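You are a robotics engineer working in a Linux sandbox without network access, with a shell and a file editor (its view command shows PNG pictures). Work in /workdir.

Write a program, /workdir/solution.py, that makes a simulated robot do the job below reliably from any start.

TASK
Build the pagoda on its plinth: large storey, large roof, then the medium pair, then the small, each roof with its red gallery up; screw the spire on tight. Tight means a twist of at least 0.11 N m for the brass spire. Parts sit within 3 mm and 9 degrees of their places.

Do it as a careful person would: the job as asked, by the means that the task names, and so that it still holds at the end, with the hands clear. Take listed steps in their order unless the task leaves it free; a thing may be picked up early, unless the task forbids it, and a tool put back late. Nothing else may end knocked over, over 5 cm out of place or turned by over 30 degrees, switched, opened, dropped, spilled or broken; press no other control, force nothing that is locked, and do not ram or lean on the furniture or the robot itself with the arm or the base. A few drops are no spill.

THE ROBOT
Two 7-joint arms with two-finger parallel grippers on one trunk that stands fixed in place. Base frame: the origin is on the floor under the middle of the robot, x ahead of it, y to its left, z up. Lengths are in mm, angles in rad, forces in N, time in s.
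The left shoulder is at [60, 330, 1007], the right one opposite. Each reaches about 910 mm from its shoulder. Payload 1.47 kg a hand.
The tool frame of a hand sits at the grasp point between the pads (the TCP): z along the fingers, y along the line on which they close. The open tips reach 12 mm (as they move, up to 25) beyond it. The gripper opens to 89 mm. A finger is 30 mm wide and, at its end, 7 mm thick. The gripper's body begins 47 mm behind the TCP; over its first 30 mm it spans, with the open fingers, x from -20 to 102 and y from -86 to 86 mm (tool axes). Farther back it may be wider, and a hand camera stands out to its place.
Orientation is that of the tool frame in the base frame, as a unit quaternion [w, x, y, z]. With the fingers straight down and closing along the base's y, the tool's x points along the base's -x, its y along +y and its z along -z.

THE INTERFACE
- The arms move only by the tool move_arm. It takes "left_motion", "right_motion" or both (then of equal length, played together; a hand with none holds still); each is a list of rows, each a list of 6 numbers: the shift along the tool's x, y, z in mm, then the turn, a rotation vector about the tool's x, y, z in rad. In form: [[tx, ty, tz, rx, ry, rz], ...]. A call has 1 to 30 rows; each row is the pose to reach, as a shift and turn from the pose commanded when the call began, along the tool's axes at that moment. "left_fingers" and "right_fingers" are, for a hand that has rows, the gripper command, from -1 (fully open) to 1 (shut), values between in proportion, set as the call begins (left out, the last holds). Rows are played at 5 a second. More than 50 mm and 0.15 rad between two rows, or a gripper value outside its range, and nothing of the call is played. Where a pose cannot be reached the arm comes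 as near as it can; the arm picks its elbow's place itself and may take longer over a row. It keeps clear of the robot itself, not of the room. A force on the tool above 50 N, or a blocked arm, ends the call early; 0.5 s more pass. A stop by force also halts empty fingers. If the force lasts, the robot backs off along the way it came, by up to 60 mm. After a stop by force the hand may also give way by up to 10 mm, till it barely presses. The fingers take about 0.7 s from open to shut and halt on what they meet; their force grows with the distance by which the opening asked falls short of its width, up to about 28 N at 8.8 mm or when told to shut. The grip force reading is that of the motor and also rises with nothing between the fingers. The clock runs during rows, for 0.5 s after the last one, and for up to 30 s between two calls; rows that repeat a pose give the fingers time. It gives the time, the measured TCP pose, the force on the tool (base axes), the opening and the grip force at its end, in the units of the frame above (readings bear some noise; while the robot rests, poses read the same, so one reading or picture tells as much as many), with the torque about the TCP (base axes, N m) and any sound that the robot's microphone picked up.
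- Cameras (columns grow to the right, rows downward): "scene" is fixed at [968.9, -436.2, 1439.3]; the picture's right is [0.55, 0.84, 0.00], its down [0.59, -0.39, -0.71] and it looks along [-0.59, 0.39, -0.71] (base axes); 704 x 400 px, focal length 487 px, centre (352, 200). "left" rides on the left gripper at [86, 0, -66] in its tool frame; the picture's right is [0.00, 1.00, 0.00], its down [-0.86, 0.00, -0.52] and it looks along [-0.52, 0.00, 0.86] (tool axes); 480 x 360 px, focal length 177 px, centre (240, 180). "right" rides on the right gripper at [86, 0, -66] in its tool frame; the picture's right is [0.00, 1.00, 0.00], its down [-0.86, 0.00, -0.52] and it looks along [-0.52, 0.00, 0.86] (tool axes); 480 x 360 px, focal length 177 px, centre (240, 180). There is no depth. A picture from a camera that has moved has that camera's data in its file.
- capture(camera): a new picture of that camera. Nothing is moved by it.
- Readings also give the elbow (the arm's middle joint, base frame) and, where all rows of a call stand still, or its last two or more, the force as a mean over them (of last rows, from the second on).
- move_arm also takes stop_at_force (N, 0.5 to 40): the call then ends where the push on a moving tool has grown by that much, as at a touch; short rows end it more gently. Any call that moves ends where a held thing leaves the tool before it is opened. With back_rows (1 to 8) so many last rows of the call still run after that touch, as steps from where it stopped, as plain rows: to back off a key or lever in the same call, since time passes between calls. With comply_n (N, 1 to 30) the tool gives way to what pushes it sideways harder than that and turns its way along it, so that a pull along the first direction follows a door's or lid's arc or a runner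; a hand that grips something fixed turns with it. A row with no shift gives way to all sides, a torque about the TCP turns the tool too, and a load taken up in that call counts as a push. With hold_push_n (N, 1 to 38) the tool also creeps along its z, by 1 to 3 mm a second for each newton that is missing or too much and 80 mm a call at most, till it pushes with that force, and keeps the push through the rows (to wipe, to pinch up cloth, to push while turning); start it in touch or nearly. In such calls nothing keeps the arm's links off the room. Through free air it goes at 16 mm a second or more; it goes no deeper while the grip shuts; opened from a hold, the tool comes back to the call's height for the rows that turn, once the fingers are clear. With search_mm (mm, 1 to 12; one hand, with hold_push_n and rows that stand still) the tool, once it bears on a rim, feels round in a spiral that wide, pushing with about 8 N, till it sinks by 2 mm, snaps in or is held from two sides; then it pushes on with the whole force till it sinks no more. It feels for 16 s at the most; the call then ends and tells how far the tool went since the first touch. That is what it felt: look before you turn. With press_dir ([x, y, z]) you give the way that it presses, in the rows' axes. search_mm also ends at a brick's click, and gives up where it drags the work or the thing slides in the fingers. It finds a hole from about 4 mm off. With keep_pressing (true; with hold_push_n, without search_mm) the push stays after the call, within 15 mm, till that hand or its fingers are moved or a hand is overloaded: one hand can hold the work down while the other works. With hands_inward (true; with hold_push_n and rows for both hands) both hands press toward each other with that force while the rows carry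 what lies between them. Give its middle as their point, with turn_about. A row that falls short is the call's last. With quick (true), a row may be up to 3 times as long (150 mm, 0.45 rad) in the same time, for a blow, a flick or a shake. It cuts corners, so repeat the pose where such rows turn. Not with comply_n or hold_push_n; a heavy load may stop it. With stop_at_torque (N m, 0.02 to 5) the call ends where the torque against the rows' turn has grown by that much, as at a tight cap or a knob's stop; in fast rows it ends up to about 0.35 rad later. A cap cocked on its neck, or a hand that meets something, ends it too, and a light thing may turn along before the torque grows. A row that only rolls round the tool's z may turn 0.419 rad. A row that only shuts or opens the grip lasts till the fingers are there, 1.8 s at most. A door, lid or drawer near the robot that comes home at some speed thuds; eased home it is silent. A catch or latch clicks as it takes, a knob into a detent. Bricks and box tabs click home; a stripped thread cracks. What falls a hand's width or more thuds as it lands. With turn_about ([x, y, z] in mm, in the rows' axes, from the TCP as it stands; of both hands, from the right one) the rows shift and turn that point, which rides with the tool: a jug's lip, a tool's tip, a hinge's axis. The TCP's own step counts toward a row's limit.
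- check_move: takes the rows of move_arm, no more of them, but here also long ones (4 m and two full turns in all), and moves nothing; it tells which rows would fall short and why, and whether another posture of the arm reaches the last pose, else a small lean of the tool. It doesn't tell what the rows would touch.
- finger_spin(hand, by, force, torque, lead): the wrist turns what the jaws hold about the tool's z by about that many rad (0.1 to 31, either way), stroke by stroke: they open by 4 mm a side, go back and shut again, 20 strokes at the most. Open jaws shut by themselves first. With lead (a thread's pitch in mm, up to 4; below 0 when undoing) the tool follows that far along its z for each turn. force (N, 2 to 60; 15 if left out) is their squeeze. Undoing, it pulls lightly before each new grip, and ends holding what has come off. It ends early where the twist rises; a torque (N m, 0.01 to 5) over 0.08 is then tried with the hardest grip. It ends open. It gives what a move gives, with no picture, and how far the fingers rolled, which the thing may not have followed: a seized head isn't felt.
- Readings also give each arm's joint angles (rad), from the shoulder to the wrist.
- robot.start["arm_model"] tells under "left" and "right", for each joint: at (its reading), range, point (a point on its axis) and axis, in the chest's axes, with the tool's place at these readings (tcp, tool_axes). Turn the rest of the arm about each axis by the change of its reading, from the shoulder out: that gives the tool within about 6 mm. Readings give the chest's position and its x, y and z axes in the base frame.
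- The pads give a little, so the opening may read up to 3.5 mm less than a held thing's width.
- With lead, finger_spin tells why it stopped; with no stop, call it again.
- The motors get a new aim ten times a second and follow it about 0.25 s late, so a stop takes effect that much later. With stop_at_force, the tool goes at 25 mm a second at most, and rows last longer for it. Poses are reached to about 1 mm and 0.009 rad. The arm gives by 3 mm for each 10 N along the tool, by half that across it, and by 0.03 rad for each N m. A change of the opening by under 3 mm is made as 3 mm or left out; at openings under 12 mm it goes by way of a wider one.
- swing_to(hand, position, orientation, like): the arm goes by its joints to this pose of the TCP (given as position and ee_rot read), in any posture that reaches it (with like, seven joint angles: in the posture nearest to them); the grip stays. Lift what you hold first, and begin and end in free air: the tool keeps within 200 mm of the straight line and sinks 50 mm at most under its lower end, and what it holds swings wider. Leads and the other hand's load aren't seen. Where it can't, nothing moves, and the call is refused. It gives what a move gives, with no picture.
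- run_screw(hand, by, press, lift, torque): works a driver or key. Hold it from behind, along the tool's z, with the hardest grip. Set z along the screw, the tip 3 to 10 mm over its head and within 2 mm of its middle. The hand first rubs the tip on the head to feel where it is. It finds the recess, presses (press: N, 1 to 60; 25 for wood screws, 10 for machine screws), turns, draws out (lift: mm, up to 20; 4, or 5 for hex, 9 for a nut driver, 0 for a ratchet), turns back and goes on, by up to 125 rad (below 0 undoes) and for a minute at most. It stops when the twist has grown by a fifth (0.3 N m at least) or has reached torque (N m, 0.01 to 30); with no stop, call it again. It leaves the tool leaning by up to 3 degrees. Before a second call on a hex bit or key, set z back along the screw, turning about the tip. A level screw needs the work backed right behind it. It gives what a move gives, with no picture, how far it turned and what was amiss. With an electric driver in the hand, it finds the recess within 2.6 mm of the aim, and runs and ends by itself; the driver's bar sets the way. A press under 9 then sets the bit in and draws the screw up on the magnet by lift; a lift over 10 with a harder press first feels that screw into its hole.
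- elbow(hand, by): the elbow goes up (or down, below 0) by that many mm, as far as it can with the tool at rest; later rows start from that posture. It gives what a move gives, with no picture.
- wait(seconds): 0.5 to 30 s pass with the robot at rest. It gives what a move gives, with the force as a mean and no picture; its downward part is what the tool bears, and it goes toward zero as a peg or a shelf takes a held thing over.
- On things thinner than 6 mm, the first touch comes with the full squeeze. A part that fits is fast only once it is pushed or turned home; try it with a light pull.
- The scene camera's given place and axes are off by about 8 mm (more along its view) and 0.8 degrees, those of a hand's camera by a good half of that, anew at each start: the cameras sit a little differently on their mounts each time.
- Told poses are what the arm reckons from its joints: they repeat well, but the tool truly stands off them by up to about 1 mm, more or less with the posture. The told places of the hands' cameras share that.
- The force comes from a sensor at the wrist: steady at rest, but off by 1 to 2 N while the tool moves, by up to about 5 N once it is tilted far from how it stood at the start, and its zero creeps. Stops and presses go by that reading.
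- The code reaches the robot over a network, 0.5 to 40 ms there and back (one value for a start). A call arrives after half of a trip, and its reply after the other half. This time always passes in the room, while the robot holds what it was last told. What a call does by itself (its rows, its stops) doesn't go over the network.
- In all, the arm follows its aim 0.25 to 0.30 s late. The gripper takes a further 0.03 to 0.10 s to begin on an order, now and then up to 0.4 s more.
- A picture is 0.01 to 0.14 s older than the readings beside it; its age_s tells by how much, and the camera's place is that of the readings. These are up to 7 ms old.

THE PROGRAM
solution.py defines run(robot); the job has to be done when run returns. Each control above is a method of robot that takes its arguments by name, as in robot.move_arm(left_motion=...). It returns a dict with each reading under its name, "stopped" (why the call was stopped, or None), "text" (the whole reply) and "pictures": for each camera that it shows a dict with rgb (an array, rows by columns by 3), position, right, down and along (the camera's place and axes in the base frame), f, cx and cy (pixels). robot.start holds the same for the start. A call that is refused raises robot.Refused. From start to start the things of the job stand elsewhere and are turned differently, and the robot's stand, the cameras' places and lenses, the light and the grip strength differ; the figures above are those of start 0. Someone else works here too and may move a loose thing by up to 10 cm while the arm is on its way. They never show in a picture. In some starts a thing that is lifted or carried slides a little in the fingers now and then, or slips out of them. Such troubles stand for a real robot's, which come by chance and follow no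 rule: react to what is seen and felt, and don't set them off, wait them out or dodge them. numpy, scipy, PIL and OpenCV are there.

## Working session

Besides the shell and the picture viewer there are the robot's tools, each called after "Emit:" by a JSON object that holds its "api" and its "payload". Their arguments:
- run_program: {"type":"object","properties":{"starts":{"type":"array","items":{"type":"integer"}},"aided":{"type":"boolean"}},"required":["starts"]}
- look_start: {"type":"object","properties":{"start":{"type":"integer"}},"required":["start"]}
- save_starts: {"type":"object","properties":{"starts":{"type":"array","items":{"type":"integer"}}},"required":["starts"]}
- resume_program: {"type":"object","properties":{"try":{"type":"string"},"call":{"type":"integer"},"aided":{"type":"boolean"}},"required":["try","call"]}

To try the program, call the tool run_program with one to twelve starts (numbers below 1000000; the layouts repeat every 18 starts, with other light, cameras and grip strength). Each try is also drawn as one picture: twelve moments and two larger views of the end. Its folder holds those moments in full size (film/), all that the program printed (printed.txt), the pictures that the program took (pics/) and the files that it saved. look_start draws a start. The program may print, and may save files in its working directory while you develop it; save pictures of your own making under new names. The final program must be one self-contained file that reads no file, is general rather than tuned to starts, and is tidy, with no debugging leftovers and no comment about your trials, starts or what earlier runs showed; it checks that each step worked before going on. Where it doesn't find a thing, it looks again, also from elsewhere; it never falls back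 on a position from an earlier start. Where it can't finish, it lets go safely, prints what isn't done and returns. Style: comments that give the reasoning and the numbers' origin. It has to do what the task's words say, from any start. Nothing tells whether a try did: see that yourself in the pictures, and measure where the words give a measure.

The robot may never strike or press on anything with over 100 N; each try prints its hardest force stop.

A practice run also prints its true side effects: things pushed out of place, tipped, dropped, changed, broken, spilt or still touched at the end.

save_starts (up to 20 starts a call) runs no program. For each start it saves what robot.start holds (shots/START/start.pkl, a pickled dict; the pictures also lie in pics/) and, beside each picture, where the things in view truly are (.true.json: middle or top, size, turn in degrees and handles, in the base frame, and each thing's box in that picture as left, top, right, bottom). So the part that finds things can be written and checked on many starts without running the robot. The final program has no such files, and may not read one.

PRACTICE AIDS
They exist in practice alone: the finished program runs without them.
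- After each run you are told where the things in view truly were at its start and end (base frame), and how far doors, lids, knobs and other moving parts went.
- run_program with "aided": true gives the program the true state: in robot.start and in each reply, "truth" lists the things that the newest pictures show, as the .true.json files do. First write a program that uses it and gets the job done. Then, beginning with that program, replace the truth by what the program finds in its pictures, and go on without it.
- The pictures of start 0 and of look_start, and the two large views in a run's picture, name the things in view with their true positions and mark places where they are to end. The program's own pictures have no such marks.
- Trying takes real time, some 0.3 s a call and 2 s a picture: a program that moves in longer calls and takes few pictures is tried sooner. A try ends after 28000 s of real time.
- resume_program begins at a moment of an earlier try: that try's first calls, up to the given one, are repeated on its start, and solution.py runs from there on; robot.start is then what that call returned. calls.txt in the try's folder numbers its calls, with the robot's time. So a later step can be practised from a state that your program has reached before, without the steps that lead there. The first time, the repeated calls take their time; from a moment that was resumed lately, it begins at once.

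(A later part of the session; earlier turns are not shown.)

```bash
cd /workdir && cat src/d_plan.py src/e_grasps.py
```

```text
# ---- Planning. The arms keep clear of the robot only, so the room and the things are checked here.

FINGER_BALLS, HAND_BALLS = 12, 24  # where the fingers' balls end, and the hand's


def gaps(centres, radii, boxes):
    """Distance of each ball from the nearest of the boxes (pose, half sizes); below 0 inside."""
    gap = np.full(centres.shape[:-1], 1e3)
    for pose, half in boxes:
        outside = np.abs((centres - pose[:3, 3]) @ pose[:3, :3]) - half
        gap = np.minimum(gap, norm(outside.clip(0)) + np.minimum(outside.max(-1), 0))
    return gap - radii


def furniture(corner):
    """Boxes round what stands right of the table, as measured from its corner in pictures."""
    pillar_and_wall = (115, -262, 1000), (48, 200, 1000)
    shelf = (620, -225, 460), (400, 200, 460)
    radio = (620, -310, 650), (400, 200, 650)
    return [(frame(np.r_[corner, 0] + middle), half)
            for middle, half in (pillar_and_wall, shelf, radio)]


class Planner:
    """Chooses the arm, its posture and one of several routes for the tool."""

    def __init__(self, arms):
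        self.arms = arms
        self.active = arms[0]
        self.room, self.bumps, self.loose, self.pagoda = [], [], [], []
        self.variety = 0  # after a mishap, chance helps to choose another route

    def other(self, arm):
        return next(one for one in self.arms if one is not arm)

    def strains(self, arm, joints, opening, at_pagoda=False):
        """For each margin and posture: 0 with room to spare, 1 or more if it is ruled out."""
        centres, radii = arm.spheres(joints, opening)
        links = slice(HAND_BALLS, None)
        things = gaps(centres, radii, self.loose + self.pagoda)
        near = gaps(centres, radii, self.loose) if at_pagoda else things
        other = self.other(arm)
        balls, sizes = other.spheres(other.joints[None], other.opening)
        body = slice(FINGER_BALLS, None)
        apart = norm(centres[:, body, None] - balls[0, body]) - radii[body, None] - sizes[body]
        heights = centres[..., 2] - radii - TABLE_Z
        # Value, least allowed, comfortable. The arm's model errs by 6 mm and the corner by 5;
        # fingers and hand may go closer, as their last 100 mm are corrected by sight.
        margins = (
            (gaps(centres, radii, self.room + self.bumps).min(1), 10, 60),
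            (near[:, :FINGER_BALLS].min(1), 0.5, 6),
            (near[:, FINGER_BALLS:HAND_BALLS].min(1), 3, 15),
            (things[:, links].min(1), 20, 60),
            (heights[:, body].min(1), 2, 8),
            (heights[:, links].min(1), 60, 120),
            (apart.min((1, 2)), 20, 60),
            (np.minimum(joints - arm.limits[:, 0], arm.limits[:, 1] - joints).min(1), 0.08, 0.35),
            (joints[:, 3], 0.52, 1.0))  # a nearly straight elbow can't follow rows
        return np.array([(fine - value) / (fine - least) for value, least, fine in margins]).clip(0)

    def rate(self, arm, routes, opening, pagoda_from):
        """Play each route from several postures; returns routes, postures and costs."""
        routes = np.array(routes)
        index = np.repeat(np.arange(len(routes)), 20)
        first = joints = arm.postures(routes[index, 0])
        worst, travel = np.zeros((2, len(index)))
        for leg in range(routes.shape[1] - 1):
            ways = np.array([between(route[leg], route[leg + 1]) for route in routes])
            steps = 1 + int(max(norm(ways[:, :3]).max() / 25, norm(ways[:, 3:]).max() / 0.15))
            for share in np.arange(1, steps + 1) / steps:
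                if not len(index):
                    return index, first, worst
                goals = np.array([route[leg] @ frame(way[:3] * share, way[3:] * share)
                                  for route, way in zip(routes, ways)])[index]
                before = joints
                for _ in range(3):
                    joints, error = arm.step_toward(joints, goals)
                change = np.abs(joints - before).max(1)
                strains = self.strains(arm, joints, opening, leg >= pagoda_from)
                worst = np.maximum(worst, strains.max(0))
                keep = (worst < 1) & (error < 0.003) & (change < 0.45)
                index, first, joints, worst, travel = (
                    values[keep] for values in (index, first, joints, worst, travel + change))
        return index, first, 4 * worst ** 2 + 0.1 * travel

    def swing_path(self, arm, goal):
        """Postures that lead the empty hand to the goal posture through free air."""
        start = arm.joints
        ends = arm.forward(np.array([start, goal]))[0][:, 2, 3]
        floor = min(ends.min(), TABLE_Z + POST_TOP + 45) - 10
        share = np.linspace(0, 1, 41)[:, None]
        best = None
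        for spread in [0] + [0.25] * 25 + [0.6] * 40:
            bow = RANDOM.normal(0, spread, 7)
            path = start + share * (goal - start) + np.sin(math.pi * share) * bow
            strains = self.strains(arm, path, arm.opening)
            allowed = np.maximum(1, strains[:, :1] + 0.03)  # a cramped start may get no worse
            cost = 4 * strains[:, 3:].max() ** 2 + 0.5 * norm(bow)
            if (strains < allowed).all() and arm.forward(path)[0][:, 2, 3].min() > floor:
                if best is None or cost < best[0]:
                    best = cost, path
                if cost < 0.5:
                    break
        return None if best is None else best[1]

    def swing(self, arm, goal):
        """Follow a swing's path in steps of 0.5 rad, too short for the arm to stray from it."""
        path = self.swing_path(arm, goal)
        if path is None:
            return False
        length = (np.abs(np.diff(path, axis=0)).sum(0) * [1, 1, 1, 1, 1, 1, 0.3]).max()
        stops = path[np.linspace(0, len(path) - 1, 2 + int(length / 0.5)).astype(int)]
        try:
            for before, stop in zip(stops, stops[1:]):
                if arm.swing(stop):  # something unforeseen: keep away from this place from now on
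                    log('TROUBLE bump')  #DBG
                    self.bumps.append((arm.pose @ frame(-60 * Z), (1, 1, 1)))
                    arm.swing(before)
                    return False
        except Trouble:
            log('refused', traceback.format_exc()[-200:])  #DBG
            return False
        return True

    def edge_away(self, arm):
        """A hand may start a finger's width from the pillar: leave such a place slowly, by feel."""
        goals = np.array([shifted(arm.pose, (x, y, 0))
                          for x, y in itertools.product((0, -50, 50), repeat=2)])
        joints = np.tile(arm.joints, (len(goals), 1))
        for _ in range(3):
            joints, _ = arm.step_toward(joints, goals)
        strains = self.strains(arm, joints, arm.opening).max(0)
        log('  edge', arm.side, strains)  #DBG
        if strains[0] > 0.3:
            arm.move(goals[strains.argmin()], step=5, stop_at_force=6)

    def options(self, arm, routes, penalties, opening, pagoda_from=math.inf):
        """The arm's six best choices as (cost, arm, route's number, first posture)."""
        index, first, cost = self.rate(arm, routes, opening, pagoda_from)
        penalties = penalties + RANDOM.uniform(0, 0.4 * self.variety, len(routes))
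        cost = cost + penalties[index] + 0.06 * norm(first - arm.joints)
        return [(cost[k], arm, index[k], first[k]) for k in np.argsort(cost)[:6]]

    def take(self, options):
        for cost, arm, choice, joints in sorted(options, key=lambda option: option[0]):
            log('  plan', arm.side, choice, round(cost, 2), joints.round(2))  #DBG
            if self.swing(arm, joints):
                return arm, choice
        raise NoWay("no arm has a clear way")

    def park(self, arm):
        """Fold the arm in front of its shoulder, as far outward as there is room for."""
        outward = np.sign(arm.shoulder[1])
        choices = list(itertools.product((0, 20, 40, 60), range(0, 360, 60)))
        routes = [[frame(arm.shoulder, outward * bearing * DEG * Z) @ frame([250, 0, 70])
                   @ tool(heading * DEG, 0)] * 2 for bearing, heading in choices]
        self.take(self.options(arm, routes, [abs(bearing - 40) / 20 for bearing, _ in choices],
                               arm.opening))

    def retire(self, arm):
        """Take the open hand away from the work and, if there is a way, park it."""
        arm.withdraw()
        with contextlib.suppress(NoWay):
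            self.park(arm)

    def begin(self, routes, penalties, opening, pagoda_from=math.inf, shunned=()):
        """Bring the best arm to the start of the best route; returns both."""
        def choices(arm):
            extra = 4 * (arm in shunned)  # as much as the tightest of ways costs
            return self.options(arm, routes, np.add(penalties, extra), opening, pagoda_from)

        options = choices(self.active)
        if not options or options[0][0] > 3:  # cramped: see whether the other arm does better
            self.park(self.active)
            options = [option for arm in self.arms for option in choices(arm)]
        self.active, choice = self.take(options)
        return self.active, choice


# ---- Ways to hold and carry the parts. A way is (grasp, cost, the tool's route).

LOW = 42  # a carried part passes 12 mm over the waiting parts and the books
CARRY = POST_TOP + 22  # height of its underside on the way over the post
SPARE = 16  # the open fingers leave 8 mm on either side


def quarter_turns(pose, count=4):
    return [pose @ turn(k * 2 * math.pi / count * Z) for k in range(count)]


def from_above(grip, lowest, tilt=0.0, back=0.0):
    """The tool, tilted toward x and this far behind the z axis, its pads' corner at lowest."""
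    height = lowest + tip_reach(grip) * math.cos(tilt) + 15 * abs(math.sin(tilt))
    return frame([-back, 0, height]) @ tool(0, tilt)


def grasps(part, seat):
    """Tool poses, in the part's frame, with which it can go down to its seat, and their costs."""
    if part.kind == "spire":
        # Across the cup the pads end 2 mm under its base, so that they clear the gallery.
        across = frame([7 - tip_reach(part.grip), 0, 13], 90 * DEG * Y)
        return [(across @ turn(math.pi * Z), 0), (across, 1), (from_above(part.grip, 4), 0)]
    lowest = 13.5 if part.kind == "roof" else 0.4 * part.height  # 13.5: just over the tiles
    # Over a low seat the post would run into the palm; at 33 degrees it passes ahead of it.
    leans = [(33, 13, 0)] if seat < 100 else [(30, 8, 0), (12, 0, 0.2), (-25, -4, 0.8)]
    return [(from_above(part.grip, lowest, tilt * DEG, back), cost) for tilt, back, cost in leans]


def raised(grip, height):
    """The tool, drawn upward in the plane of its pads."""
    return shifted(grip, height * (Z - grip[2, 1] * grip[:3, 1]))


def pickups(part, seat):
    """The ways down to the part, with the pads about level and the hand above them."""
    alike = quarter_turns(part.pose)
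    if part.kind == "storey":  # it is the same upside down
        alike += quarter_turns(part.pose @ frame(part.height * Z, math.pi * X))
    outer = (part.grip + SPARE) / 2 + 7
    tips = list(itertools.product((-15, 15), (-outer, outer), [tip_reach(part.grip + SPARE)]))
    for (grasp, cost), pose in itertools.product(grasps(part, seat), alike):
        grip = pose @ grasp
        slant = abs(grip[2, 1])
        if slant < 0.45 and grip[2, 2] < -0.45 and apply(grip, tips)[:, 2].min() > TABLE_Z + 1:
            yield grasp, cost + 3 * slant, [raised(grip, CARRY), grip]


def berth(part):
    """The part clears the large roof from this far off the post, however both are turned."""
    return max(0.71 * part.width, part.height) + 0.71 * 92 + 10


def detour(part, pagoda, spot):
    """Four places that lead the part round the pagoda, the last of them at the spot."""
    post = complex(*pagoda.middle[:2])
    start, end = complex(*part.middle[:2]) - post, complex(*spot) - post
    arc = start * (end / start) ** np.linspace(0, 1, 4)
    arc = post + arc * np.maximum(1, berth(part) / np.abs(arc))
    return np.c_[arc.real, arc.imag]


def low_carry(grip, part, places, yaw):
    """Tool poses that take the part low through the places, so that a fall is short."""
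    held = shifted(grip, -part.middle * (1, 1, 0))
    yaws = np.linspace(0, math.remainder(yaw, 2 * math.pi), len(places))
    return [frame([*place, LOW], turned * Z) @ held for place, turned in zip(places, yaws)]


def yaw_between(a, b):
    """How far the line on which the fingers close turns from tool pose a to b."""
    return math.atan2(b[1, 1], b[0, 1]) - math.atan2(a[1, 1], a[0, 1])


def risers(part, bench):
    """The five best paths to a place beside the pagoda at which to rise, with their costs.

    What falls from the post's height tumbles 100 mm or more, so the table's edges should be far.
    """
    def cost(path):
        return (max(0, 240 - min(path[-1] - bench.corner)) / 100
                + norm(np.diff(path, axis=0)).sum() / 400)

    paths = [detour(part, bench.pagoda, bench.pagoda.middle[:2] + berth(part) * pose[:2, 0])
             for pose in quarter_turns(np.eye(4), 12)]
    return [(path, cost(path)) for path in sorted(paths, key=cost)[:5]]


def viewpoints(part, foot, grasp):
    """Two poses of a held part from which the camera sees past it to the post, in stereo."""
    if abs(grasp[2, 2]) < 0.5:  # with a level hand the camera looks down beyond the part
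        ahead, aside, height = -65, 50, CARRY - 8
    else:  # otherwise under it; the more so, the lower the camera hangs
        ahead, aside, height = part.width / 2 + (15 if grasp[0, 2] < 0.1 else -5), 28, CARRY
    return [foot @ frame([ahead, side * aside, height]) for side in (-1, 1)]


def ways_to_post(part, bench):
    """Low across the table, up beside the pagoda, past both viewpoints and down the post."""
    pagoda, spire = bench.pagoda, part.kind == "spire"
    seat, paths = pagoda.height + 6 * spire, risers(part, bench)
    feet = quarter_turns(pagoda.levelled(pagoda.pose), 16 if spire else 4)
    for (grasp, cost, (above, grip)), foot in itertools.product(pickups(part, seat), feet):
        high = viewpoints(part, foot, grasp) + [shifted(foot, CARRY * Z), shifted(foot, seat * Z)]
        high = [pose @ grasp for pose in high]
        for path, risk in paths:
            low = low_carry(grip, part, path, yaw_between(grip, high[0]))
            risen = shifted(high[0], (low[-1] - high[0])[:3, 3] * (1, 1, 0))
            yield grasp, cost + risk, [above, grip, *low, risen, *high]
        # Where the arm has no room low down, the part has to rise on the spot.
        yield grasp, cost + 4, [above, grip, *[raised(grip, LOW)] * 4, raised(above, 20), *high]


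def ways_to_spots(part, bench, spots):
    """To put the part down elsewhere, lying as it does now and turned in any way."""
    rest, spire = part.rest_near(part.pose), part.kind == "spire"
    ground = frame([*apply(rest, 12 * Z)[:2], TABLE_Z])  # under its middle, or the spire's cup
    for side, tilt, (rank, spot), yaw in itertools.product(
            quarter_turns(np.linalg.inv(rest) @ ground, 2 if spire else 4),
            np.arange(-40, 41, 20) * DEG, enumerate(spots), np.arange(0, 360, 30) * DEG):
        grasp = side @ from_above(part.span(side), 4 if spire else 13.5, tilt, 12 * math.sin(tilt))
        grip, down = part.pose @ grasp, frame([*spot, 0], yaw * Z) @ rest @ grasp
        low = low_carry(grip, part, detour(part, bench.pagoda, spot), yaw_between(grip, down))
        awry = part.overturned * abs(math.sin(yaw))  # the next move is easiest straight ahead
        if abs(grip[2, 1]) < 0.45:
            yield grasp, 0.1 * rank + abs(tilt) + 3 * awry, [
                raised(grip, CARRY), grip, *low, raised(down, LOW), down]


def ways_to_flip(roof, bench):
    """To right a roof that lies on its gallery: one pad scoops up an eave till it topples."""
    for pose, side in itertools.product(quarter_turns(roof.pose), (-1, 1)):
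        eave = apply(pose, (-roof.width / 2, 0, 3))
        under = frame(eave - 10 * Z, math.atan2(pose[1, 0], pose[0, 0]) * Z)
        # Leaning sideways by 40 degrees, the open hand's knuckle stays 20 mm over the table.
        hand = tool(0, 40 * DEG) @ frame([-FULL_OPENING / 2, 0, -tip_reach(FULL_OPENING)],
                                         side * 90 * DEG * Z)
        # The arc is a little flatter than the eave's own, so that the pad stays under it.
        rise = TABLE_Z + roof.width - 8 - eave[2]
        arc = [(11 + 1.15 * roof.width * share, 0, rise * share * (2 - share))
               for share in np.linspace(0, 1.3, 9)]
        path = [(-6, 0, CARRY), (-6, 0, 0), *arc, (arc[-1][0], 0, CARRY)]
        landing = apply(under, 1.7 * roof.width * X)[:2]
        gaps_to = [norm(thing.middle[:2] - landing) - 0.6 * (roof.width + thing.width)
                   for thing in bench.things if thing is not roof]  # the pagoda comes first
        edge = min(landing - bench.corner)
        if eave[2] > TABLE_Z + 18.5 and gaps_to[0] > 0 and edge > roof.width / 2:
            cost = abs(edge - 170) / 100 + max(0, -min(gaps_to)) / 30 + 3 * abs(pose[2, 1])
            route = [under @ frame(place) @ hand for place in path]
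            yield np.linalg.inv(pose) @ route[1], cost, route
```

```bash
cd /workdir && cat src/f_bench.py src/g_stack.py
```

```text
# ---- Keeping track of the table

MOUNT_DOUBT = (5, 5, 5, 0.01, 0.01, 0.01)
ON_TABLE = (4, 4, 0.7, 0.004, 0.004, 0.1)
PROPPED = (2, 2, 2, 0.04, 0.04, 0.04)
SEEN = 0.33  # a true fit scores 0.45 to 0.8


class Bench:
    """What is known of the things on the table, and the looking that keeps it true."""

    def __init__(self, robot):
        readings = dict(robot.start)
        self.robot = robot
        self.arms = [Arm(robot, side, readings) for side in ("left", "right")]
        self.mounts = {name: Estimate(np.eye(4), MOUNT_DOUBT)
                       for name in ("scene", "left", "right")}
        self.calibrated = set()
        self.pagoda, *self.loose = make_things()
        self.spire = self.loose[-1]
        self.tiers = [(10, POST_TOP), (88, 22)]  # widths and tops of the pagoda's bulk
        self.planner = Planner(self.arms)
        self.corner, self.surveys = None, []

    @property
    def region(self):
        """The part of the table that the arms can reach, with 30 mm to spare at its edges."""
        return np.array([self.corner - 30, self.corner + (400, 900)])

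    @property
    def things(self):
        return [thing for thing in (self.pagoda, *self.loose) if thing.pose is not None]

    def look(self, arm=None):
        name = arm.side if arm else "scene"
        return View(self.robot.capture(camera=name)["pictures"][name], self.mounts[name], arm)

    def measure(self, views, thing, doubt=ON_TABLE, least=1):
        """Refine a thing's pose; False unless so many views agree on it near where it was."""
        if thing.pose is None:
            return False
        if not thing.holder:
            thing.settle()
        thing.set(thing.pose, doubt)
        sightings = [sight(view, thing, self.things) for view in views]
        note(self, sightings)  #DBG
        if min(one.quality for one in sightings) < SEEN: log('  poor', thing.name, [round(one.quality, 2) for one in sightings])  #DBG
        sightings = [one for one in sightings if one.quality > SEEN]
        if len(sightings) < least:
            return False
        adjust([(one, thing) for one in sightings])
        report(self, thing, sightings)  #DBG
        return sum(one.miss(thing.pose) < 1 for one in sightings) >= least

    def check_on_post(self, views, part, least=1):
        """Find out whether so many views show the part on top of what is built so far."""
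        before, rise = part.pose, 2 * (part is self.spire)  # its thread takes it down by 4 mm
        seat = self.pagoda.pose @ frame((self.pagoda.height + rise) * Z)
        part.set(seat, (1, 1, 1 + rise, 0.005, 0.005, 0.02))
        sightings = [sight(view, part, self.things) for view in views]
        note(self, sightings)  #DBG
        log('  on post?', part.name, *['%.2f/%.1f %s %s' % (one.quality, one.showing, (one.pose - seat)[:3, 3].round(), 'Y' if one.lies_at(seat) else 'n') for one in sightings])  #DBG
        part.on_post = sum(one.quality > 0.42 and one.lies_at(seat) for one in sightings) >= least
        part.pose = seat if part.on_post else before
        return part.on_post

    def add_to_pagoda(self, part):
        pagoda = self.pagoda
        self.loose.remove(part)
        pagoda.shape.add(part.shape, pagoda.height)
        self.tiers += [(part.width, pagoda.height + 4), (part.grip, pagoda.height + part.height)]
        pagoda.paint, pagoda.height = part.paint, pagoda.height + part.height

    def mark_obstacles(self, but=None):
        self.planner.room = furniture(self.corner)
        self.planner.loose = [part.bounds for part in self.loose
                              if part is not but and part.pose is not None]
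        if self.pagoda.pose is not None:
            self.planner.pagoda = [(self.pagoda.pose, (width / 2, width / 2, top))
                                   for width, top in self.tiers]
        if self.spire.on_post:
            self.planner.pagoda.append(self.spire.bounds)

    def free_spots(self, part):
        """Three places of bare table, as near as can be to a handy one before the plinth."""
        view, grid = self.look(), table_grid(self.region, 0)
        size = (part.width + 30) // 3
        room = cv2.blur(view.values(view.wood, grid), (size, size), borderType=cv2.BORDER_CONSTANT)
        places = grid[room > 0.8][:, :2]
        for thing in self.things:
            if thing is not part:  # 0.7 of a square's width reaches its corners
                places = places[norm(places - thing.middle[:2])
                                > 0.7 * (part.width + thing.width) + 35]
        handy, spots = (self.pagoda.middle[0] - 120, self.pagoda.middle[1] / 2), []
        while len(places) and len(spots) < 3:
            spots.append(places[norm(places - handy).argmin()].tolist())
            places = places[norm(places - spots[-1]) > 70]
        log('  spots', spots)  #DBG
        return spots

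    def plan(self, part, ways, opening, **options):
        """Bring an arm with a calibrated camera to the start of the best of the part's ways."""
        for _ in range(len(self.arms) + 1):
            self.mark_obstacles(but=part)
            choices = list(ways(part, self))
            if not choices:
                raise NoWay(f"the {part.name} lies so that it can't be gripped")
            grips, costs, routes = zip(*choices)
            arm, choice = self.planner.begin(routes, costs, opening, **options)
            if arm in self.calibrated:
                break
            self.calibrate(arm)
        return arm, grips[choice], routes[choice]

    def overlook(self, centre, arm=None):
        """Three pictures from above, shifted, turned and tilted, and one from the scene camera."""
        height = TABLE_Z + 270 + 60 * self.spire.on_post
        routes, costs = [], []
        for heading, (x, y) in itertools.product(
                range(0, 360, 45), ((0, 0), (-90, 0), (-60, 120), (-60, -120), (-190, 0))):
            above = frame([centre[0] + x, centre[1] + y, height], heading * DEG * Z)
            routes.append([above @ frame([0, -40, 0]) @ tool(-55 * DEG, 0),
                           above @ frame([-50, 0, 0]) @ tool(0, 25 * DEG),
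                           above @ frame([0, 40, 0]) @ tool(55 * DEG, 0)])
            costs.append((math.hypot(x, y) / 140) ** 2)
        self.mark_obstacles()
        if arm:
            _, choice = self.planner.take(self.planner.options(arm, routes, costs, FULL_OPENING))
        else:
            arm, choice = self.planner.begin(routes, costs, FULL_OPENING)
        views = []
        for pose in routes[choice]:
            arm.go(pose, opening=FULL_OPENING, rest=1)
            views.append(self.look(arm))
        return views + [self.look()]

    def calibrate(self, arm):
        """Find how the cameras truly sit: only then do turned views agree on the things."""
        views = self.overlook(self.pagoda.middle, arm)
        things = [thing for thing in self.things if not thing.on_post]
        for thing in things:
            thing.settle()
            thing.set(thing.pose, (10, 10, 0.5, 0.002, 0.002, 0.1))
        pairs = [(sight(view, thing, self.things, (8, 8, 4, 0.01, 0.01, 0.08)), thing)
                 for view in views for thing in things]
        note(self, [s for s, _ in pairs])  #DBG
        pairs = [(one, thing) for one, thing in pairs if one.quality > 0.42 and one.showing > 0.5]
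        mounts = self.mounts[arm.side], self.mounts["scene"]
        doubts = [mount.covariance for mount in mounts]
        for _ in range(2):  # the second time without things that were misread or moved
            for mount, doubt in zip(mounts, doubts):
                mount.covariance = doubt
            adjust(pairs, mounts)
            log('  calib', len(pairs), 'mount', between(np.eye(4), mounts[0].pose) * [1, 1, 1, 1e3, 1e3, 1e3], np.sqrt(np.diag(mounts[0].covariance))[:3], 'res', np.percentile([0] + [one.miss(thing.pose) for one, thing in pairs], [50, 90, 100]))  #DBG
            pairs = [(one, thing) for one, thing in pairs if one.miss(thing.pose) < 0.7]
        if np.diag(mounts[0].covariance).max() > 1.5 ** 2:
            raise Trouble(f"the {arm.side} camera could not be calibrated")
        self.calibrated.add(arm)
        self.surveys += views
        self.corner = find_corner(self.surveys)
        log('corner', self.corner)  #DBG

    def find(self, views, things):
        """Look for the things all over the table; returns those that were found."""
        screens = [] if self.pagoda in things else [self.pagoda]
        fits = [fit for view, thing in itertools.product(views, things)
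                for fit in candidates(view, thing, self.region, screens)]
        found = assign(fits, things, least=0.3 ** 2 * (len(views) + 0.5))
        note(self, list(found.values()))  #DBG
        for thing, fit in found.items():
            thing.set(thing.levelled(fit.pose), ON_TABLE)
        log('  find', *['%s %s%s' % (t.name, np.sort(assign.table[i])[::-1][:2], (t.middle[:2].round(), round(t.pose[2, 2], 1)) if t in found else 'MISSING') for i, t in enumerate(things)])  #DBG
        return [thing for thing in things
                if (self.find_fallen(views, thing, fits) if thing.tumbled else thing in found)]

    def find_fallen(self, views, part, fits):
        """Try the part's eight best fits that are not of other things; True if views agree."""
        taken = np.array([thing.middle for thing in self.things if thing is not part])
        fits = [fit for fit in fits if fit.thing is part and norm(taken - fit.middle).min() > 30]
        if not fits:
            return False
        before = part.pose
        part.pose = locate(views, sorted(fits, key=lambda fit: -fit.quality)[:8], self.things)
        seen = self.measure(views, part, PROPPED, least=3)
        log('  fallen', seen, part.middle.round(), np.degrees(np.arccos(part.pose[2, :3])).round(), np.sort([r[0] for r in locate.results])[::-1])  #DBG
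        part.settle()
        if not seen:
            part.pose = before
        return seen

    def take_stock(self):
        """Look at everything anew, from one place after another, till the next part is found."""
        part, standing = self.loose[0], False
        spots = [thing.middle for thing in (self.pagoda, part) if thing.pose is not None]
        for spot in spots + [self.corner + (170, y) for y in (220, 470, 70, 720)]:
            try:
                views = self.overlook(spot)
            except NoWay:
                continue
            if not standing:
                standing = self.measure(views, self.pagoda, least=2)
            if not standing and self.find(views, [self.pagoda]):
                standing = True
                self.measure(views, self.pagoda)
            if standing and (self.check_on_post(views, part, least=3)
                             or part in self.find(views, self.loose)):
                return
        part.tumbled = True
        raise Trouble(f"the {(part if standing else self.pagoda).name} is not to be found")

    def first_look(self):
        """Find the table and the things before anything moves."""
        self.surveys = [self.look(arm) for arm in self.arms] + [self.look()]
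        align(self.surveys[2], self.surveys[:2])
        self.corner = find_corner(self.surveys)
        log('corner', self.corner)  #DBG
        self.find(self.surveys, [self.pagoda, *self.loose])
        self.mark_obstacles()

    def survey(self):
        """Clear the right arm away, make sure of the things and calibrate the left camera."""
        self.planner.edge_away(self.arms[1])
        self.planner.park(self.arms[1])
        if len(self.things) <= len(self.loose):
            self.take_stock()
        self.calibrate(self.planner.active)


# ---- Stacking

IN_HAND = (3, 1, 3, 0.003, 0.08, 0.003)  # the pads leave a part free to slide and to pivot
UNPIVOTED = (3, 1, 3, 0.003, 0.003, 0.003)
AS_GRIPPED = (0.7, 0.5, 0.7, 0.003, 0.003, 0.003)


class Errand:
    """One attempt at doing something with a part, by the best of some ways."""

    def __init__(self, bench, part, ways, opening, **options):
        self.bench, self.part, self.pagoda, self.opening = bench, part, bench.pagoda, opening
        self.arm, self.grasp, self.route = bench.plan(part, ways, opening, **options)
        self.origin = self.route[1] @ np.linalg.inv(self.grasp)

    def approach(self):
        """Come down to the part, looking twice on the way, as it may be moved meanwhile."""
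        arm, part = self.arm, self.part
        arm.way_out, goal = [self.route[0]], self.route[1]
        unturned = np.linalg.inv(self.origin) @ part.pose  # the route may use a like side of it
        for height in (100, 32):
            arm.go(raised(goal, height), opening=self.opening, rest=1)
            if not self.bench.measure([self.bench.look(arm)], part):
                raise Lost(part)
            part.settle()
            self.origin = part.pose @ np.linalg.inv(unturned)
            goal = self.origin @ self.grasp
            change = between(self.route[1], goal)
            if norm(change[:3]) > 12 or norm(change[3:]) > 0.2:  # the route no longer holds
                raise Lost(part)
        arm.way_out.insert(0, raised(goal, 32))
        arm.go(raised(goal, 28), goal, step=5, stop_at_force=5)


class Flip(Errand):
    """Tips a roof that has landed upside down back onto its eaves."""

    def __init__(self, bench, roof):
        super().__init__(bench, roof, ways_to_flip, FULL_OPENING)

    def run(self):
        self.approach()
        correction = self.origin @ self.grasp @ np.linalg.inv(self.route[1])
        self.arm.move(*(correction @ self.route[2:-1]), step=5, stop_at_force=6)
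        self.arm.way_out = [shifted(self.arm.pose, (self.route[-1] - self.arm.pose)[2, 3] * Z)]
        self.arm.withdraw()
        self.bench.take_stock()


class Transport(Errand):
    """Picks a part up and carries it; deliver says what becomes of it."""

    def __init__(self, bench, part, ways, **options):
        widest = part.span(np.eye(4))
        if widest > FULL_OPENING:
            raise NoWay(f"the {part.name} is too wide to be gripped as it lies")
        super().__init__(bench, part, ways, min(widest + SPARE, FULL_OPENING), **options)

    def run(self):
        self.approach()
        self.grip()
        try:
            self.arm.go(shifted(self.arm.pose, 20 * Z), step=8)
            self.arm.go(*self.route[2:7])
            inject(self)  #DBG
            self.deliver()
        except Trouble:
            if self.part.holder:
                self.give_up()
            raise

    def grip(self):
        arm, part = self.arm, self.part
        arm.set_fingers(0)
        log('  grip', arm.opening, arm.read('grip_force'))  #DBG
        if abs(arm.opening - part.span(self.grasp)) > 1.8:  # the parts differ by 2.7 mm or more
            self.release()
            raise Lost(part)
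        off = between(self.origin @ self.grasp, arm.pose)
        off *= (1, 0, 1, 0, 1, 0)  # the pads centre the part and square it
        part.holder, part.pose = arm, np.linalg.inv(self.grasp @ frame(off[:3], off[3:]))

    def check_hold(self, view):
        """Measure how the part sits in the fingers."""
        part, gripped = self.part, self.part.pose

        def fits(doubt):
            part.pose = gripped
            return self.bench.measure([view], part, doubt)

        if part is self.bench.spire:  # slim and glinting, it shows too little for a free fit
            seen = fits(AS_GRIPPED) or fits(UNPIVOTED)
        else:
            seen = fits(IN_HAND)
            if seen and norm(between(gripped, part.pose)[3:]) < 1.2 * DEG:  # a picture's error
                fits(UNPIVOTED)
        if not seen:
            part.pose = gripped
            raise Trouble(f"the {part.name} sits askew in the fingers")
        slid = between(np.linalg.inv(self.grasp), part.pose)
        if norm(slid[:3]) > 2 or norm(slid[3:]) > 0.03: log('  SLID', part.name, slid * [1, 1, 1, 57, 57, 57])  #DBG
        if norm(slid[:3]) > 12 or norm(slid[3:]) > 15 * DEG:
            raise Trouble(f"the {part.name} has slid in the fingers")

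    def release(self):
        arm, part = self.arm, self.part
        if part.holder:
            part.holder, part.pose = None, arm.pose @ part.pose
        arm.set_fingers(self.opening)

    def set_down(self, place):
        """Lower the part by feel, as it may hang lower than is known, and let it go."""
        arm, part = self.arm, self.part
        down = place @ np.linalg.inv(part.pose)
        arm.move(shifted(down, 40 * Z), step=20)
        arm.move(shifted(down, -3 * Z), step=3, stop_at_force=3)
        self.release()
        part.pose = part.levelled(part.pose)
        arm.way_out = [shifted(arm.pose, 40 * Z), shifted(down, CARRY * Z)]

    def give_up(self):
        """Take the part back to where it came from, unless it has fallen or is on the post."""
        arm, part = self.arm, self.part
        *aside, height = (arm.pose @ part.pose - self.pagoda.pose)[:3, 3]
        log('  give up', arm.opening, round(norm(aside)), round(height))  #DBG
        arm.way_out = [shifted(arm.pose, (CARRY - height) * Z)]
        if arm.opening > 3 and (norm(aside) > 10 or height > POST_TOP):
            # Go back from the leg of the route that the hand is nearest to.
            places = np.array(self.route[2:8])[:, :3, 3]
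            away = norm(places - arm.pose[:3, 3])
            leg = np.argmin(away[:-1] + away[1:] - norm(np.diff(places, axis=0)))
            arm.move(*self.route[2 + leg:1:-1], step=20)
            self.set_down(self.origin)
        self.release()
        part.pose, part.tumbled = part.levelled(part.pose), True


class Relay(Transport):
    """Moves a part to a handier place, for when no arm can take it straight to the post."""

    def __init__(self, bench, part):
        spots = bench.free_spots(part)
        super().__init__(bench, part, lambda *scene: ways_to_spots(*scene, spots))

    def deliver(self):
        self.set_down(self.route[-1] @ np.linalg.inv(self.grasp))
        self.arm.withdraw()


class Delivery(Transport):
    """Puts a part on the post."""

    def __init__(self, bench, part):
        super().__init__(bench, part, ways_to_post, pagoda_from=9)
        self.foot = self.pagoda.levelled(self.route[-1] @ np.linalg.inv(self.grasp))

    def holding_at(self, height, offset=np.eye(4)):
        """The tool's pose that holds the part on the post's axis, this high over the table."""
        return self.foot @ offset @ frame(height * Z) @ np.linalg.inv(self.part.pose)

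    def deliver(self):
        arm, part, bench = self.arm, self.part, self.bench
        for _ in range(3):  # a part that misses the post may have slid, so each try aims anew
            self.aim()
            arm.go(self.holding_at(CARRY), self.holding_at(POST_TOP + 5), step=15)
            arm.go(self.holding_at(POST_TOP + 4), rest=1)  # a short move ends more exactly
            if self.perch() if part is bench.spire else self.thread():
                break
            arm.go(self.holding_at(CARRY), step=5, stop_at_force=4)
        else:
            raise Trouble(f"the {part.name} does not go onto the post")
        arm.way_out = [self.holding_at(CARRY)]
        if part is bench.spire:  # draw the fingers off it first
            away = arm.pose @ frame(-70 * Z)
            arm.way_out = [away, shifted(away, 30 * Z)]
        self.release()
        arm.withdraw()
        if not bench.check_on_post([bench.look(arm), bench.look()], part):
            part.tumbled = True
            raise Lost(part)

    def aim(self):
        """Measure the held part and the pagoda with the same camera, so that its errors cancel."""
        arm, bench, part, pagoda = self.arm, self.bench, self.part, self.pagoda
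        views = []
        for pose in viewpoints(part, self.foot, self.grasp):
            arm.go(pose @ np.linalg.inv(part.pose), rest=1)
            views.append(bench.look(arm))
        self.check_hold(views[1])
        facing = turn(between(pagoda.levelled(pagoda.pose), self.foot)[3:])
        if not bench.measure(views, pagoda, least=2):
            raise Lost(pagoda)
        # The post is plumb, and what is measured best is the place of its top.
        self.foot = pagoda.levelled(pagoda.pose @ facing)
        self.foot[:3, 3] = apply(pagoda.pose, POST_TOP * Z) - POST_TOP * Z

    def lower(self, height, step, force, offset):
        """Lower the part till it meets this force; returns the height at which it ends."""
        arm, part = self.arm, self.part
        arm.move(self.holding_at(height, offset), step=step, stop_at_force=force)
        log('   lower', height, '->', round((arm.pose @ part.pose - self.foot)[2, 3], 1), arm.read('contact_force'))  #DBG
        if abs(arm.opening - part.grip) > 3:
            raise Lost(part)
        return (arm.pose @ part.pose - self.foot)[2, 3]

    def thread(self):
        """Slowly over stud and taper (they end at 162), briskly down, slowly onto the seat."""
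        seat = self.pagoda.height
        # The hole has 2 degrees of play, and the aim errs most along the line of sight.
        for twist, ahead, force in ((0, 0, 4), (2, -0.8, 6), (-2, 0.8, 6), (-2, -1.2, 6),
                                    (2, 1.2, 6), (0, 0, 9)):
            offset = frame(ahead * X, twist * DEG * Z)
            height = self.lower(157, 1.5, force, offset)
            if height < 159:
                break
            if height > POST_TOP - 4:  # it stands on the stud: the hole was missed
                return False
            self.arm.go(shifted(self.arm.pose, 3 * Z))
        else:
            return False
        for force in (4, 7):
            if height > seat + 8:
                height = self.lower(seat + 5, 5, force, offset)
        return height < seat + 10 and self.lower(seat - 3, 1, 4, offset) < seat + 2

    def perch(self):
        """Set the spire on the stud: unless it has missed, it sinks 5 mm, down to the thread."""
        for aside in ((0, 0), (1.5, 0), (-1.5, 0), (0, 1.5), (0, -1.5)):
            moved = frame([*aside, 0])
            if any(aside):
                self.arm.go(shifted(self.arm.pose, 4 * Z), self.holding_at(POST_TOP + 3, moved))
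            if self.lower(POST_TOP - 8, 0.7, 3, moved) < POST_TOP - 2.5:
                return True
        return False
```

```bash
cd /workdir && cat src/h_screw.py src/i_job.py src/z_dbg.py; cat dev/t14.py
```

```text
# ---- Screwing

FLAT_ANGLE = 36 * DEG  # the cup has ten flats
STROKE = 90 * DEG
LOOSE_GRIP = 42  # 8 mm clear of the cup on either side

# The side push that is put up with (N), and the twists that count as seated and as tight (N m).
# The free thread takes under 0.03, 0.11 is asked for, and a reading is good to 0.02.
Limits = collections.namedtuple("Limits", "push seated tight")
STEADIED = Limits(1.2, 0.2, 0.27)  # the spire beds in for half a turn; the pads slip at 0.4
UNSTEADIED = Limits(0.4, 0.05, 0.15)  # on its own the plinth tips at 1.4 N and slides at 0.2 N m


def ways_to_spire(spire, bench):
    """In from the side, since high over a far plinth is out of reach; then the strokes."""
    pagoda = bench.pagoda
    grasp = from_above(spire.grip, 10.5)  # 6.5 mm up the cup, while that stands 4 mm high
    for foot, side in itertools.product(quarter_turns(pagoda.levelled(pagoda.pose), 16), (-1, 1)):
        low = shifted(foot, pagoda.height * Z) @ grasp
        beside = low @ frame([side * 70, 0, -2])
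        yield grasp, 0, [shifted(beside, 20 * Z), beside, low,
                         low @ turn(-1.15 * STROKE * Z), low, low @ turn(1.3 * STROKE * Z)]


def routes_to_eaves(pagoda):
    """A level hand, its camera down, passes under the turning one to the top roof's eaves."""
    holds = [foot @ frame([-15, 0, pagoda.height - 25]) @ tool(0, 90 * DEG)
             for foot in quarter_turns(pagoda.levelled(pagoda.pose))]
    # Few of the wrist's postures suit these, so each route is offered many times.
    return [[hold @ frame([-30, 0, -110]), hold @ frame(-60 * Z), hold] for hold in holds] * 12


class Screwing:
    """Turns the spire down and tight, while the other hand steadies the pagoda if it can."""

    def __init__(self, bench):
        self.bench, self.spire, self.pagoda = bench, bench.spire, bench.pagoda
        planner, routes = bench.planner, routes_to_eaves(bench.pagoda)
        bench.mark_obstacles(but=self.spire)
        planner.retire(planner.active)
        unaided = [arm for arm in bench.arms
                   if not planner.options(planner.other(arm), routes, 0, FULL_OPENING, 1)]
        self.arm, _, self.route = bench.plan(self.spire, ways_to_spire, LOOSE_GRIP,
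                                             pagoda_from=1, shunned=unaided)
        self.helper = planner.other(self.arm)
        self.limits, self.zero = UNSTEADIED, None

    def run(self):
        self.reach_in()
        try:
            self.steady()
            self.turn_down()
        finally:
            self.arm.set_fingers(LOOSE_GRIP)
            if self.helper.way_out:
                self.helper.set_fingers(FULL_OPENING)
            self.bench.planner.retire(self.helper)
        self.arm.withdraw()
        self.check_spire()

    def check_spire(self):
        bench = self.bench
        views = [bench.look(self.arm), bench.look()]
        if not (bench.measure(views[:1], self.pagoda) and bench.check_on_post(views, self.spire)):
            raise Lost(self.spire)

    def reach_in(self):
        arm = self.arm
        arm.go(self.route[0], opening=LOOSE_GRIP, rest=1)
        self.check_spire()
        moved = (apply(self.pagoda.pose, POST_TOP * Z) - self.route[2][:3, 3]) * (1, 1, 0)
        start, beside, low = (shifted(pose, moved) for pose in self.route[:3])
        arm.way_out = [beside, start]
        arm.go(beside, low, step=5, stop_at_force=4)
        arm.way_out = [low, beside, start]

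    def steady(self):
        """Take hold of the top roof, and by it of the square post."""
        helper, planner, routes = self.helper, self.bench.planner, routes_to_eaves(self.pagoda)
        try:
            _, choice = planner.take(planner.options(helper, routes, 0, FULL_OPENING, 1))
        except NoWay:
            if planner.variety < 2:  # do without only once other routes have been tried
                raise
            log('  STEADY False')  #DBG
            return
        start, before, hold = routes[choice]
        helper.way_out = [before, start]
        helper.go(before, opening=FULL_OPENING, rest=1)
        helper.go(hold, step=5, stop_at_force=4)
        helper.set_fingers(0)
        log('  STEADY', helper.opening, helper.read('contact_force'))  #DBG
        if abs(helper.opening - 68) > 4:  # the small roof's width
            raise Lost(self.pagoda)
        self.limits = STEADIED

    def turn_down(self):
        self.grip()  # the pads feel only the push across them; the first stroke does the other way
        self.arm.set_fingers(LOOSE_GRIP)
        self.roll_back()
        twist = 0
        for _ in range(26):  # the thread has four turns and a half, or 18 strokes
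            if twist >= self.limits.seated or self.stroke():
                twist = self.tighten()
                if twist >= self.limits.tight:
                    print(f"The spire has taken a twist of {twist:.2f} N m.")
                    return
        raise Trouble("the spire does not get tight")

    @property
    def rolled(self):
        """How far the hand has rolled from where the strokes begin."""
        return between(self.route[2], self.arm.pose)[5] + STROKE

    def roll_back(self):
        """Go back by whole flats, so that the pads meet the cup as before, and look."""
        self.arm.roll(-FLAT_ANGLE * round(self.rolled / FLAT_ANGLE - 0.2), 0.4)
        if Spy.T: self.bench.look(self.arm); log('   TRUE', *[Spy.T[k]['yaw'] for k in ('pagoda plinth', 'brass spire') if k in Spy.T])  #DBG
        self.plinth_turn()

    def plinth_turn(self):
        """How far a plinth that isn't steadied has turned along since the last look."""
        if self.limits is STEADIED:
            return 0
        before = self.pagoda.pose
        if not self.bench.measure([self.bench.look(self.arm)], self.pagoda):
            raise Lost(self.pagoda)
        return -between(before, self.pagoda.pose)[5]

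    @property
    def load(self):
        return self.arm.load - self.zero

    def ease(self, angle):
        """Roll a little and yield to the side push: 0.15 mm a newton is the arm's own give."""
        self.arm.roll(angle, angle, shift=np.r_[0.2 * self.load[:2], 0])
        self.seq.append(self.load[[0, 1, 3]])  #DBG

    def grip(self):
        arm = self.arm
        arm.call("wait", seconds=0.5)
        self.zero = arm.load
        arm.set_fingers(0)
        if abs(arm.opening - self.spire.grip) > 1.8:
            raise Lost(self.spire)
        self.seq = [self.load[[0, 1, 3]]]  #DBG
        for _ in range(8):
            if norm(self.load[:2]) > self.limits.push and self.load[3] < self.limits.seated:
                self.ease(0.025)  # without a roll the arm ignores shifts of under 1 mm
        log('    grip', arm.opening, *self.seq)  #DBG

    def stroke(self):
        """A quarter turn, so that grips take turns at centring both ways; True at the seat."""
        arm, limit = self.arm, self.limits.seated
        self.grip()
        seated = self.load[3] >= limit or arm.roll(
            STROKE, 0.1, shift=0.25 * Z, stop_at_torque=limit)  # the pitch is 1 mm
        log('  stroke', round(self.rolled, 2), self.load, bool(seated))  #DBG
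        arm.set_fingers(LOOSE_GRIP)
        if self.rolled > 1.3 * STROKE and not seated:
            self.roll_back()
        return seated

    def tighten(self):
        """Turn on in small steps; returns the twist that two readings at rest have reached.

        A stop by torque won't do here: the hand runs on and then comes back, undoing it.
        """
        self.roll_back()
        self.grip()
        twists = [0]
        for count in range(1, 31):
            self.ease(0.04)
            twists.append(self.load[3])
            twist = sorted(twists)[-2]
            if twist >= self.limits.tight or count % 6 == 0 and self.plinth_turn() > 5 * DEG:
                break
            if count >= 10 and twist < UNSTEADIED.seated:  # a false alarm: it still runs freely
                break
        log('  tighten', self.arm.opening, np.array(twists), '\n   push', np.array([norm(s[:2]) for s in self.seq]), 'fz', self.load[2])  #DBG
        self.arm.set_fingers(LOOSE_GRIP)
        return twist


# ---- The job

ATTEMPTS = 6  # at each step


def attempt(errand, bench, part):
    """Run an errand; if there is no room for it, move the part first."""
    try:
        planned = errand(bench, part)
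    except NoWay:
        log('RELAY')  #DBG
        Relay(bench, part).run()
        planned = errand(bench, part)
    planned.run()


def fit(bench, part):
    if part.pose is None:
        raise Lost(part)
    if part.kind == "roof" and part.overturned:
        log('FLIP')  #DBG
        attempt(Flip, bench, part)
        if part.overturned:
            raise Trouble(f"the {part.name} lies upside down")
    if not part.on_post:
        attempt(Delivery, bench, part)
    if part is bench.spire:
        save(bench)  #DBG
        Screwing(bench).run()
    bench.add_to_pagoda(part)


def let_go(bench):
    """Open the working hand, which by now carries nothing, and take it out into free air."""
    arm = bench.planner.active
    arm.set_fingers(max(arm.opening, LOOSE_GRIP))
    arm.withdraw()


def persist(bench, step, *arguments):
    """Do a step; after a mishap get clear, look again and try anew. Returns what went wrong."""
    for mishaps in range(ATTEMPTS):
        try:
            if mishaps:
                bench.planner.variety = mishaps
                let_go(bench)
                bench.take_stock()
            step(*arguments)
            bench.planner.variety = 0
            return None
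        except Trouble as trouble:
            log('TROUBLE', trouble)  #DBG
            last = trouble
    return last


def run(robot):
    bench = Bench(robot)
    load(bench)  #DBG
    bench.first_look()
    trouble = persist(bench, bench.survey)
    for part in list(bench.loose):
        if not trouble:
            log(part.name); save(bench)  #DBG
            trouble = persist(bench, fit, bench, part)
    if trouble:
        print(f"Not done, as {trouble}. Still to be fitted:",
              ", ".join(part.name for part in bench.loose))
        with contextlib.suppress(Trouble):
            let_go(bench)
    else:
        bench.planner.retire(bench.planner.active)
        print("The pagoda is built and its spire is tight.")


import pickle, time, base64, traceback
np.set_printoptions(precision=2, suppress=True, linewidth=250)
LOG, NOTES, STATES = [], [], {}
RESUME = None
INJECT = {}
def inject(e):
    q = INJECT.get(e.part.name)
    if not q or isinstance(e, Relay): return
    mode, arm, p = q.pop(0), e.arm, e.part; log('INJECT', mode)
    if mode == 'tip':
        lean = math.asin(-(e.grasp[:3, :3].T @ Z)[0]); ang = (100 if p.kind == 'roof' else 85) * DEG
        pose = arm.pose @ turn(np.sign(lean + 1e-3) * ang * Y)
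        arm.move(pose); low = apply(arm.pose @ p.pose, p.shape.edges[:, :3])[:, 2].min()
        arm.move(shifted(arm.pose, (TABLE_Z + 25 - low) * Z), step=15, stop_at_force=8)
        arm.set_fingers(88); arm.move(pose)
    elif mode == 'mid':
        arm.move(shifted(arm.pose, -100 * Z) @ turn(0.3 * Y)); arm.set_fingers(88)
    else:
        arm.move(arm.pose @ turn(0.3 * Y)); arm.set_fingers(88)
    arm.set_fingers(0)
    raise Trouble('injected ' + mode)
def log(*a):
    line = ' '.join(str(v) for v in a)
    LOG.append('%3d %4.0f ' % (Spy.calls, Spy.t) + line)
    if any(k in line for k in ('TROUBLE', 'RELAY', 'refused', 'FLIP', 'STEADY False')): print(LOG[-1][:110])
class Spy:
    calls, t, T, born = 0, 0, {}, time.time()
    def __init__(s, r):
        s.r, s.start, s.Refused, s.pics = r, dict(r.start), r.Refused, []
        Spy.T.update({t['name']: t for t in r.start.get('truth') or []})
    def __getattr__(s, n):
        def f(**kw):
            if Spy.calls > 1000 or time.time() - Spy.born > 6000: raise RuntimeError('DBG cap')
            o = getattr(s.r, n)(**kw); Spy.calls += 1; Spy.t = o.get('t', Spy.t)
            Spy.T.update({t['name']: t for t in o.get('truth') or []})
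            if n != 'capture':
                x = [l for l in o['text'].split('\n') if l and not l.startswith(('left_', 'right_', 't:', 'chest', 'left joints', 'right joints')) and 'mean' not in l and 'as much as was asked' not in l]
                if x: log('     >', n, ' | '.join(x)[:260])
            return o
        return f
_run, _survey = run, Bench.survey
def run(robot):
    spy = Spy(robot)
    if RESUME:
        states = pickle.loads(base64.b64decode(RESUME)); o = robot.wait(seconds=0.5)
        Spy.state = min(states, key=lambda s: np.abs(np.r_[s['joints'][0], s['joints'][1]] - np.r_[o['left_joint angles'], o['right_joint angles']]).sum())
        spy.start.update(o); spy.start['arm_model'] = Spy.state['model']; Spy.calls = Spy.state['call'] + 1
    try: _run(spy)
    except Exception: log('CRASH', traceback.format_exc()); print(traceback.format_exc()[-600:])
    open('log.txt', 'w').write('\n'.join(LOG) + '\n')
    pickle.dump(NOTES, open('notes.pkl', 'wb')); pickle.dump(STATES, open('states.pkl', 'wb')); print('calls', Spy.calls, 't', Spy.t, 'cpu', round(time.process_time()), 'real', round(time.time() - Spy.born))
def save(b):
    L = lambda a: None if a is None else np.array(a).tolist()
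    STATES[Spy.calls] = dict(call=Spy.calls, model=b.robot.start['arm_model'], joints=[L(a.joints) for a in b.arms], mounts={k: L(m.pose) for k, m in b.mounts.items()}, calibrated=[a.side for a in b.calibrated], active=b.planner.active.side, corner=L(b.corner), things={t.name: (L(t.pose), t.on_post, t.tumbled) for t in (b.pagoda, *b.loose)})
    log('  state', Spy.calls)
def load(b):
    if not RESUME: return
    s = Spy.state; corner = np.array(s['corner'])
    b.corner = corner
    for k, m in s['mounts'].items(): b.mounts[k].pose = np.array(m)
    b.calibrated = {a for a in b.arms if a.side in s['calibrated']}; b.planner.active = next(a for a in b.arms if a.side == s['active'])
    for t in (b.pagoda, *b.loose):
        if t.name in s['things']:
            p, t.on_post, t.tumbled = s['things'][t.name]; t.set(None if p is None else np.array(p), ON_TABLE)
        else: b.add_to_pagoda(t)
    b.survey = b.first_look = lambda: None
def note(job, sightings):
    for g in sightings:
        v = g.view
        if not hasattr(v, 'rec'):
            v.rec = dict(rgb=v.rgb.astype(np.uint8), f=v.f, centre=v.centre, told=v.told, hand=v.hand, cover=v.cover, cam=[k for k, m in job.mounts.items() if m is v.mount][0])
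    NOTES.append([dict(view=g.view.rec, mount=g.view.mount.pose, name=g.thing.name, held=bool(g.thing.holder), pose=g.pose, prior=g.pose if g.thing.pose is None else g.thing.pose, quality=g.quality, showing=g.showing, call=Spy.calls, height=job.pagoda.height, truth=dict(Spy.T), others=[(t.name, t.pose, bool(t.holder)) for t in job.things]) for g in sightings])
def report(job, thing, sightings):
    name = {'plinth': 'pagoda plinth', 'spire': 'brass spire'}.get(thing.name) or thing.name.replace(' ', ' pagoda ')
    pose = sightings[-1].view.hand @ thing.pose if thing.holder else thing.pose
    c = apply(pose, (92.5 if thing is job.pagoda else thing.height / 2) * Z); t = Spy.T.get(name); sp = Spy.T.get('brass spire')
    p = NOTES[-1][0]['prior']
    log('  saw', thing.name, np.array([s.quality for s in sightings]), 'res', np.array([s.miss(thing.pose) for s in sightings]), 'moved', (thing.pose - p)[:3, 3].round(1), (Rotation.from_matrix(thing.pose[:3, :3] @ p[:3, :3].T).as_rotvec() / DEG).round(1), *(('err', (c - t['centre']).round(1)) if t else ()), *(('TRUE yaw', t['yaw'], 'spire', sp['yaw'], sp['centre']) if t and sp and job.spire.on_post else ()))
"""feasibility of a holding hand"""
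import sys; sys.path.insert(0,'/workdir/dev')
import data; from data import *
from t3 import *
last=[]; data.log=lambda *a: last.append(a)
rng=np.random.default_rng(int(sys.argv[2]))
for n in eval(sys.argv[1]):
    s,T=start(n); b=Bench(Fake(s)); b.corner=np.array(CORN[n%18])+(0,6); b.calibrated=set(b.arms); place(b.pagoda,T); B=b.pagoda
    if int(sys.argv[2]): B.pose=shifted(B.pose,np.r_[rng.uniform(-25,25,2),0])@turn(rng.uniform(0,1.6)*Z)
    for p in b.loose[:6]: b.add_to_pagoda(p)
    b.spire.pose=B.pose@frame(178*Z); b.spire.on_post=True; b.mark_obstacles(); pl=b.planner; pl.edge_away=None; pl.park(b.arms[1]); pl.park(b.arms[0]); pl.active=b.arms[rng.integers(2)]; o=''
    try:
        S=Screwing(b); o='%s %.1f'%(S.arm.side[0],last[-1][3]); j=S.arm.joints[None]
        for _ in range(8): j,_e=S.arm.step_toward(j,S.route[2][None])
        S.arm.swing(j[0]); pl.take(pl.options(S.helper,routes_to_eaves(B),0,FULL_OPENING,1)); o+=' h %.1f'%last[-1][3]
    except NoWay: o+=' NOWAY %s %.0f'%(B.middle[:2].round(),math.atan2(B.pose[1,0],B.pose[0,0])/DEG%90)
    print(n,o,end=' | ',flush=True)
print()
```

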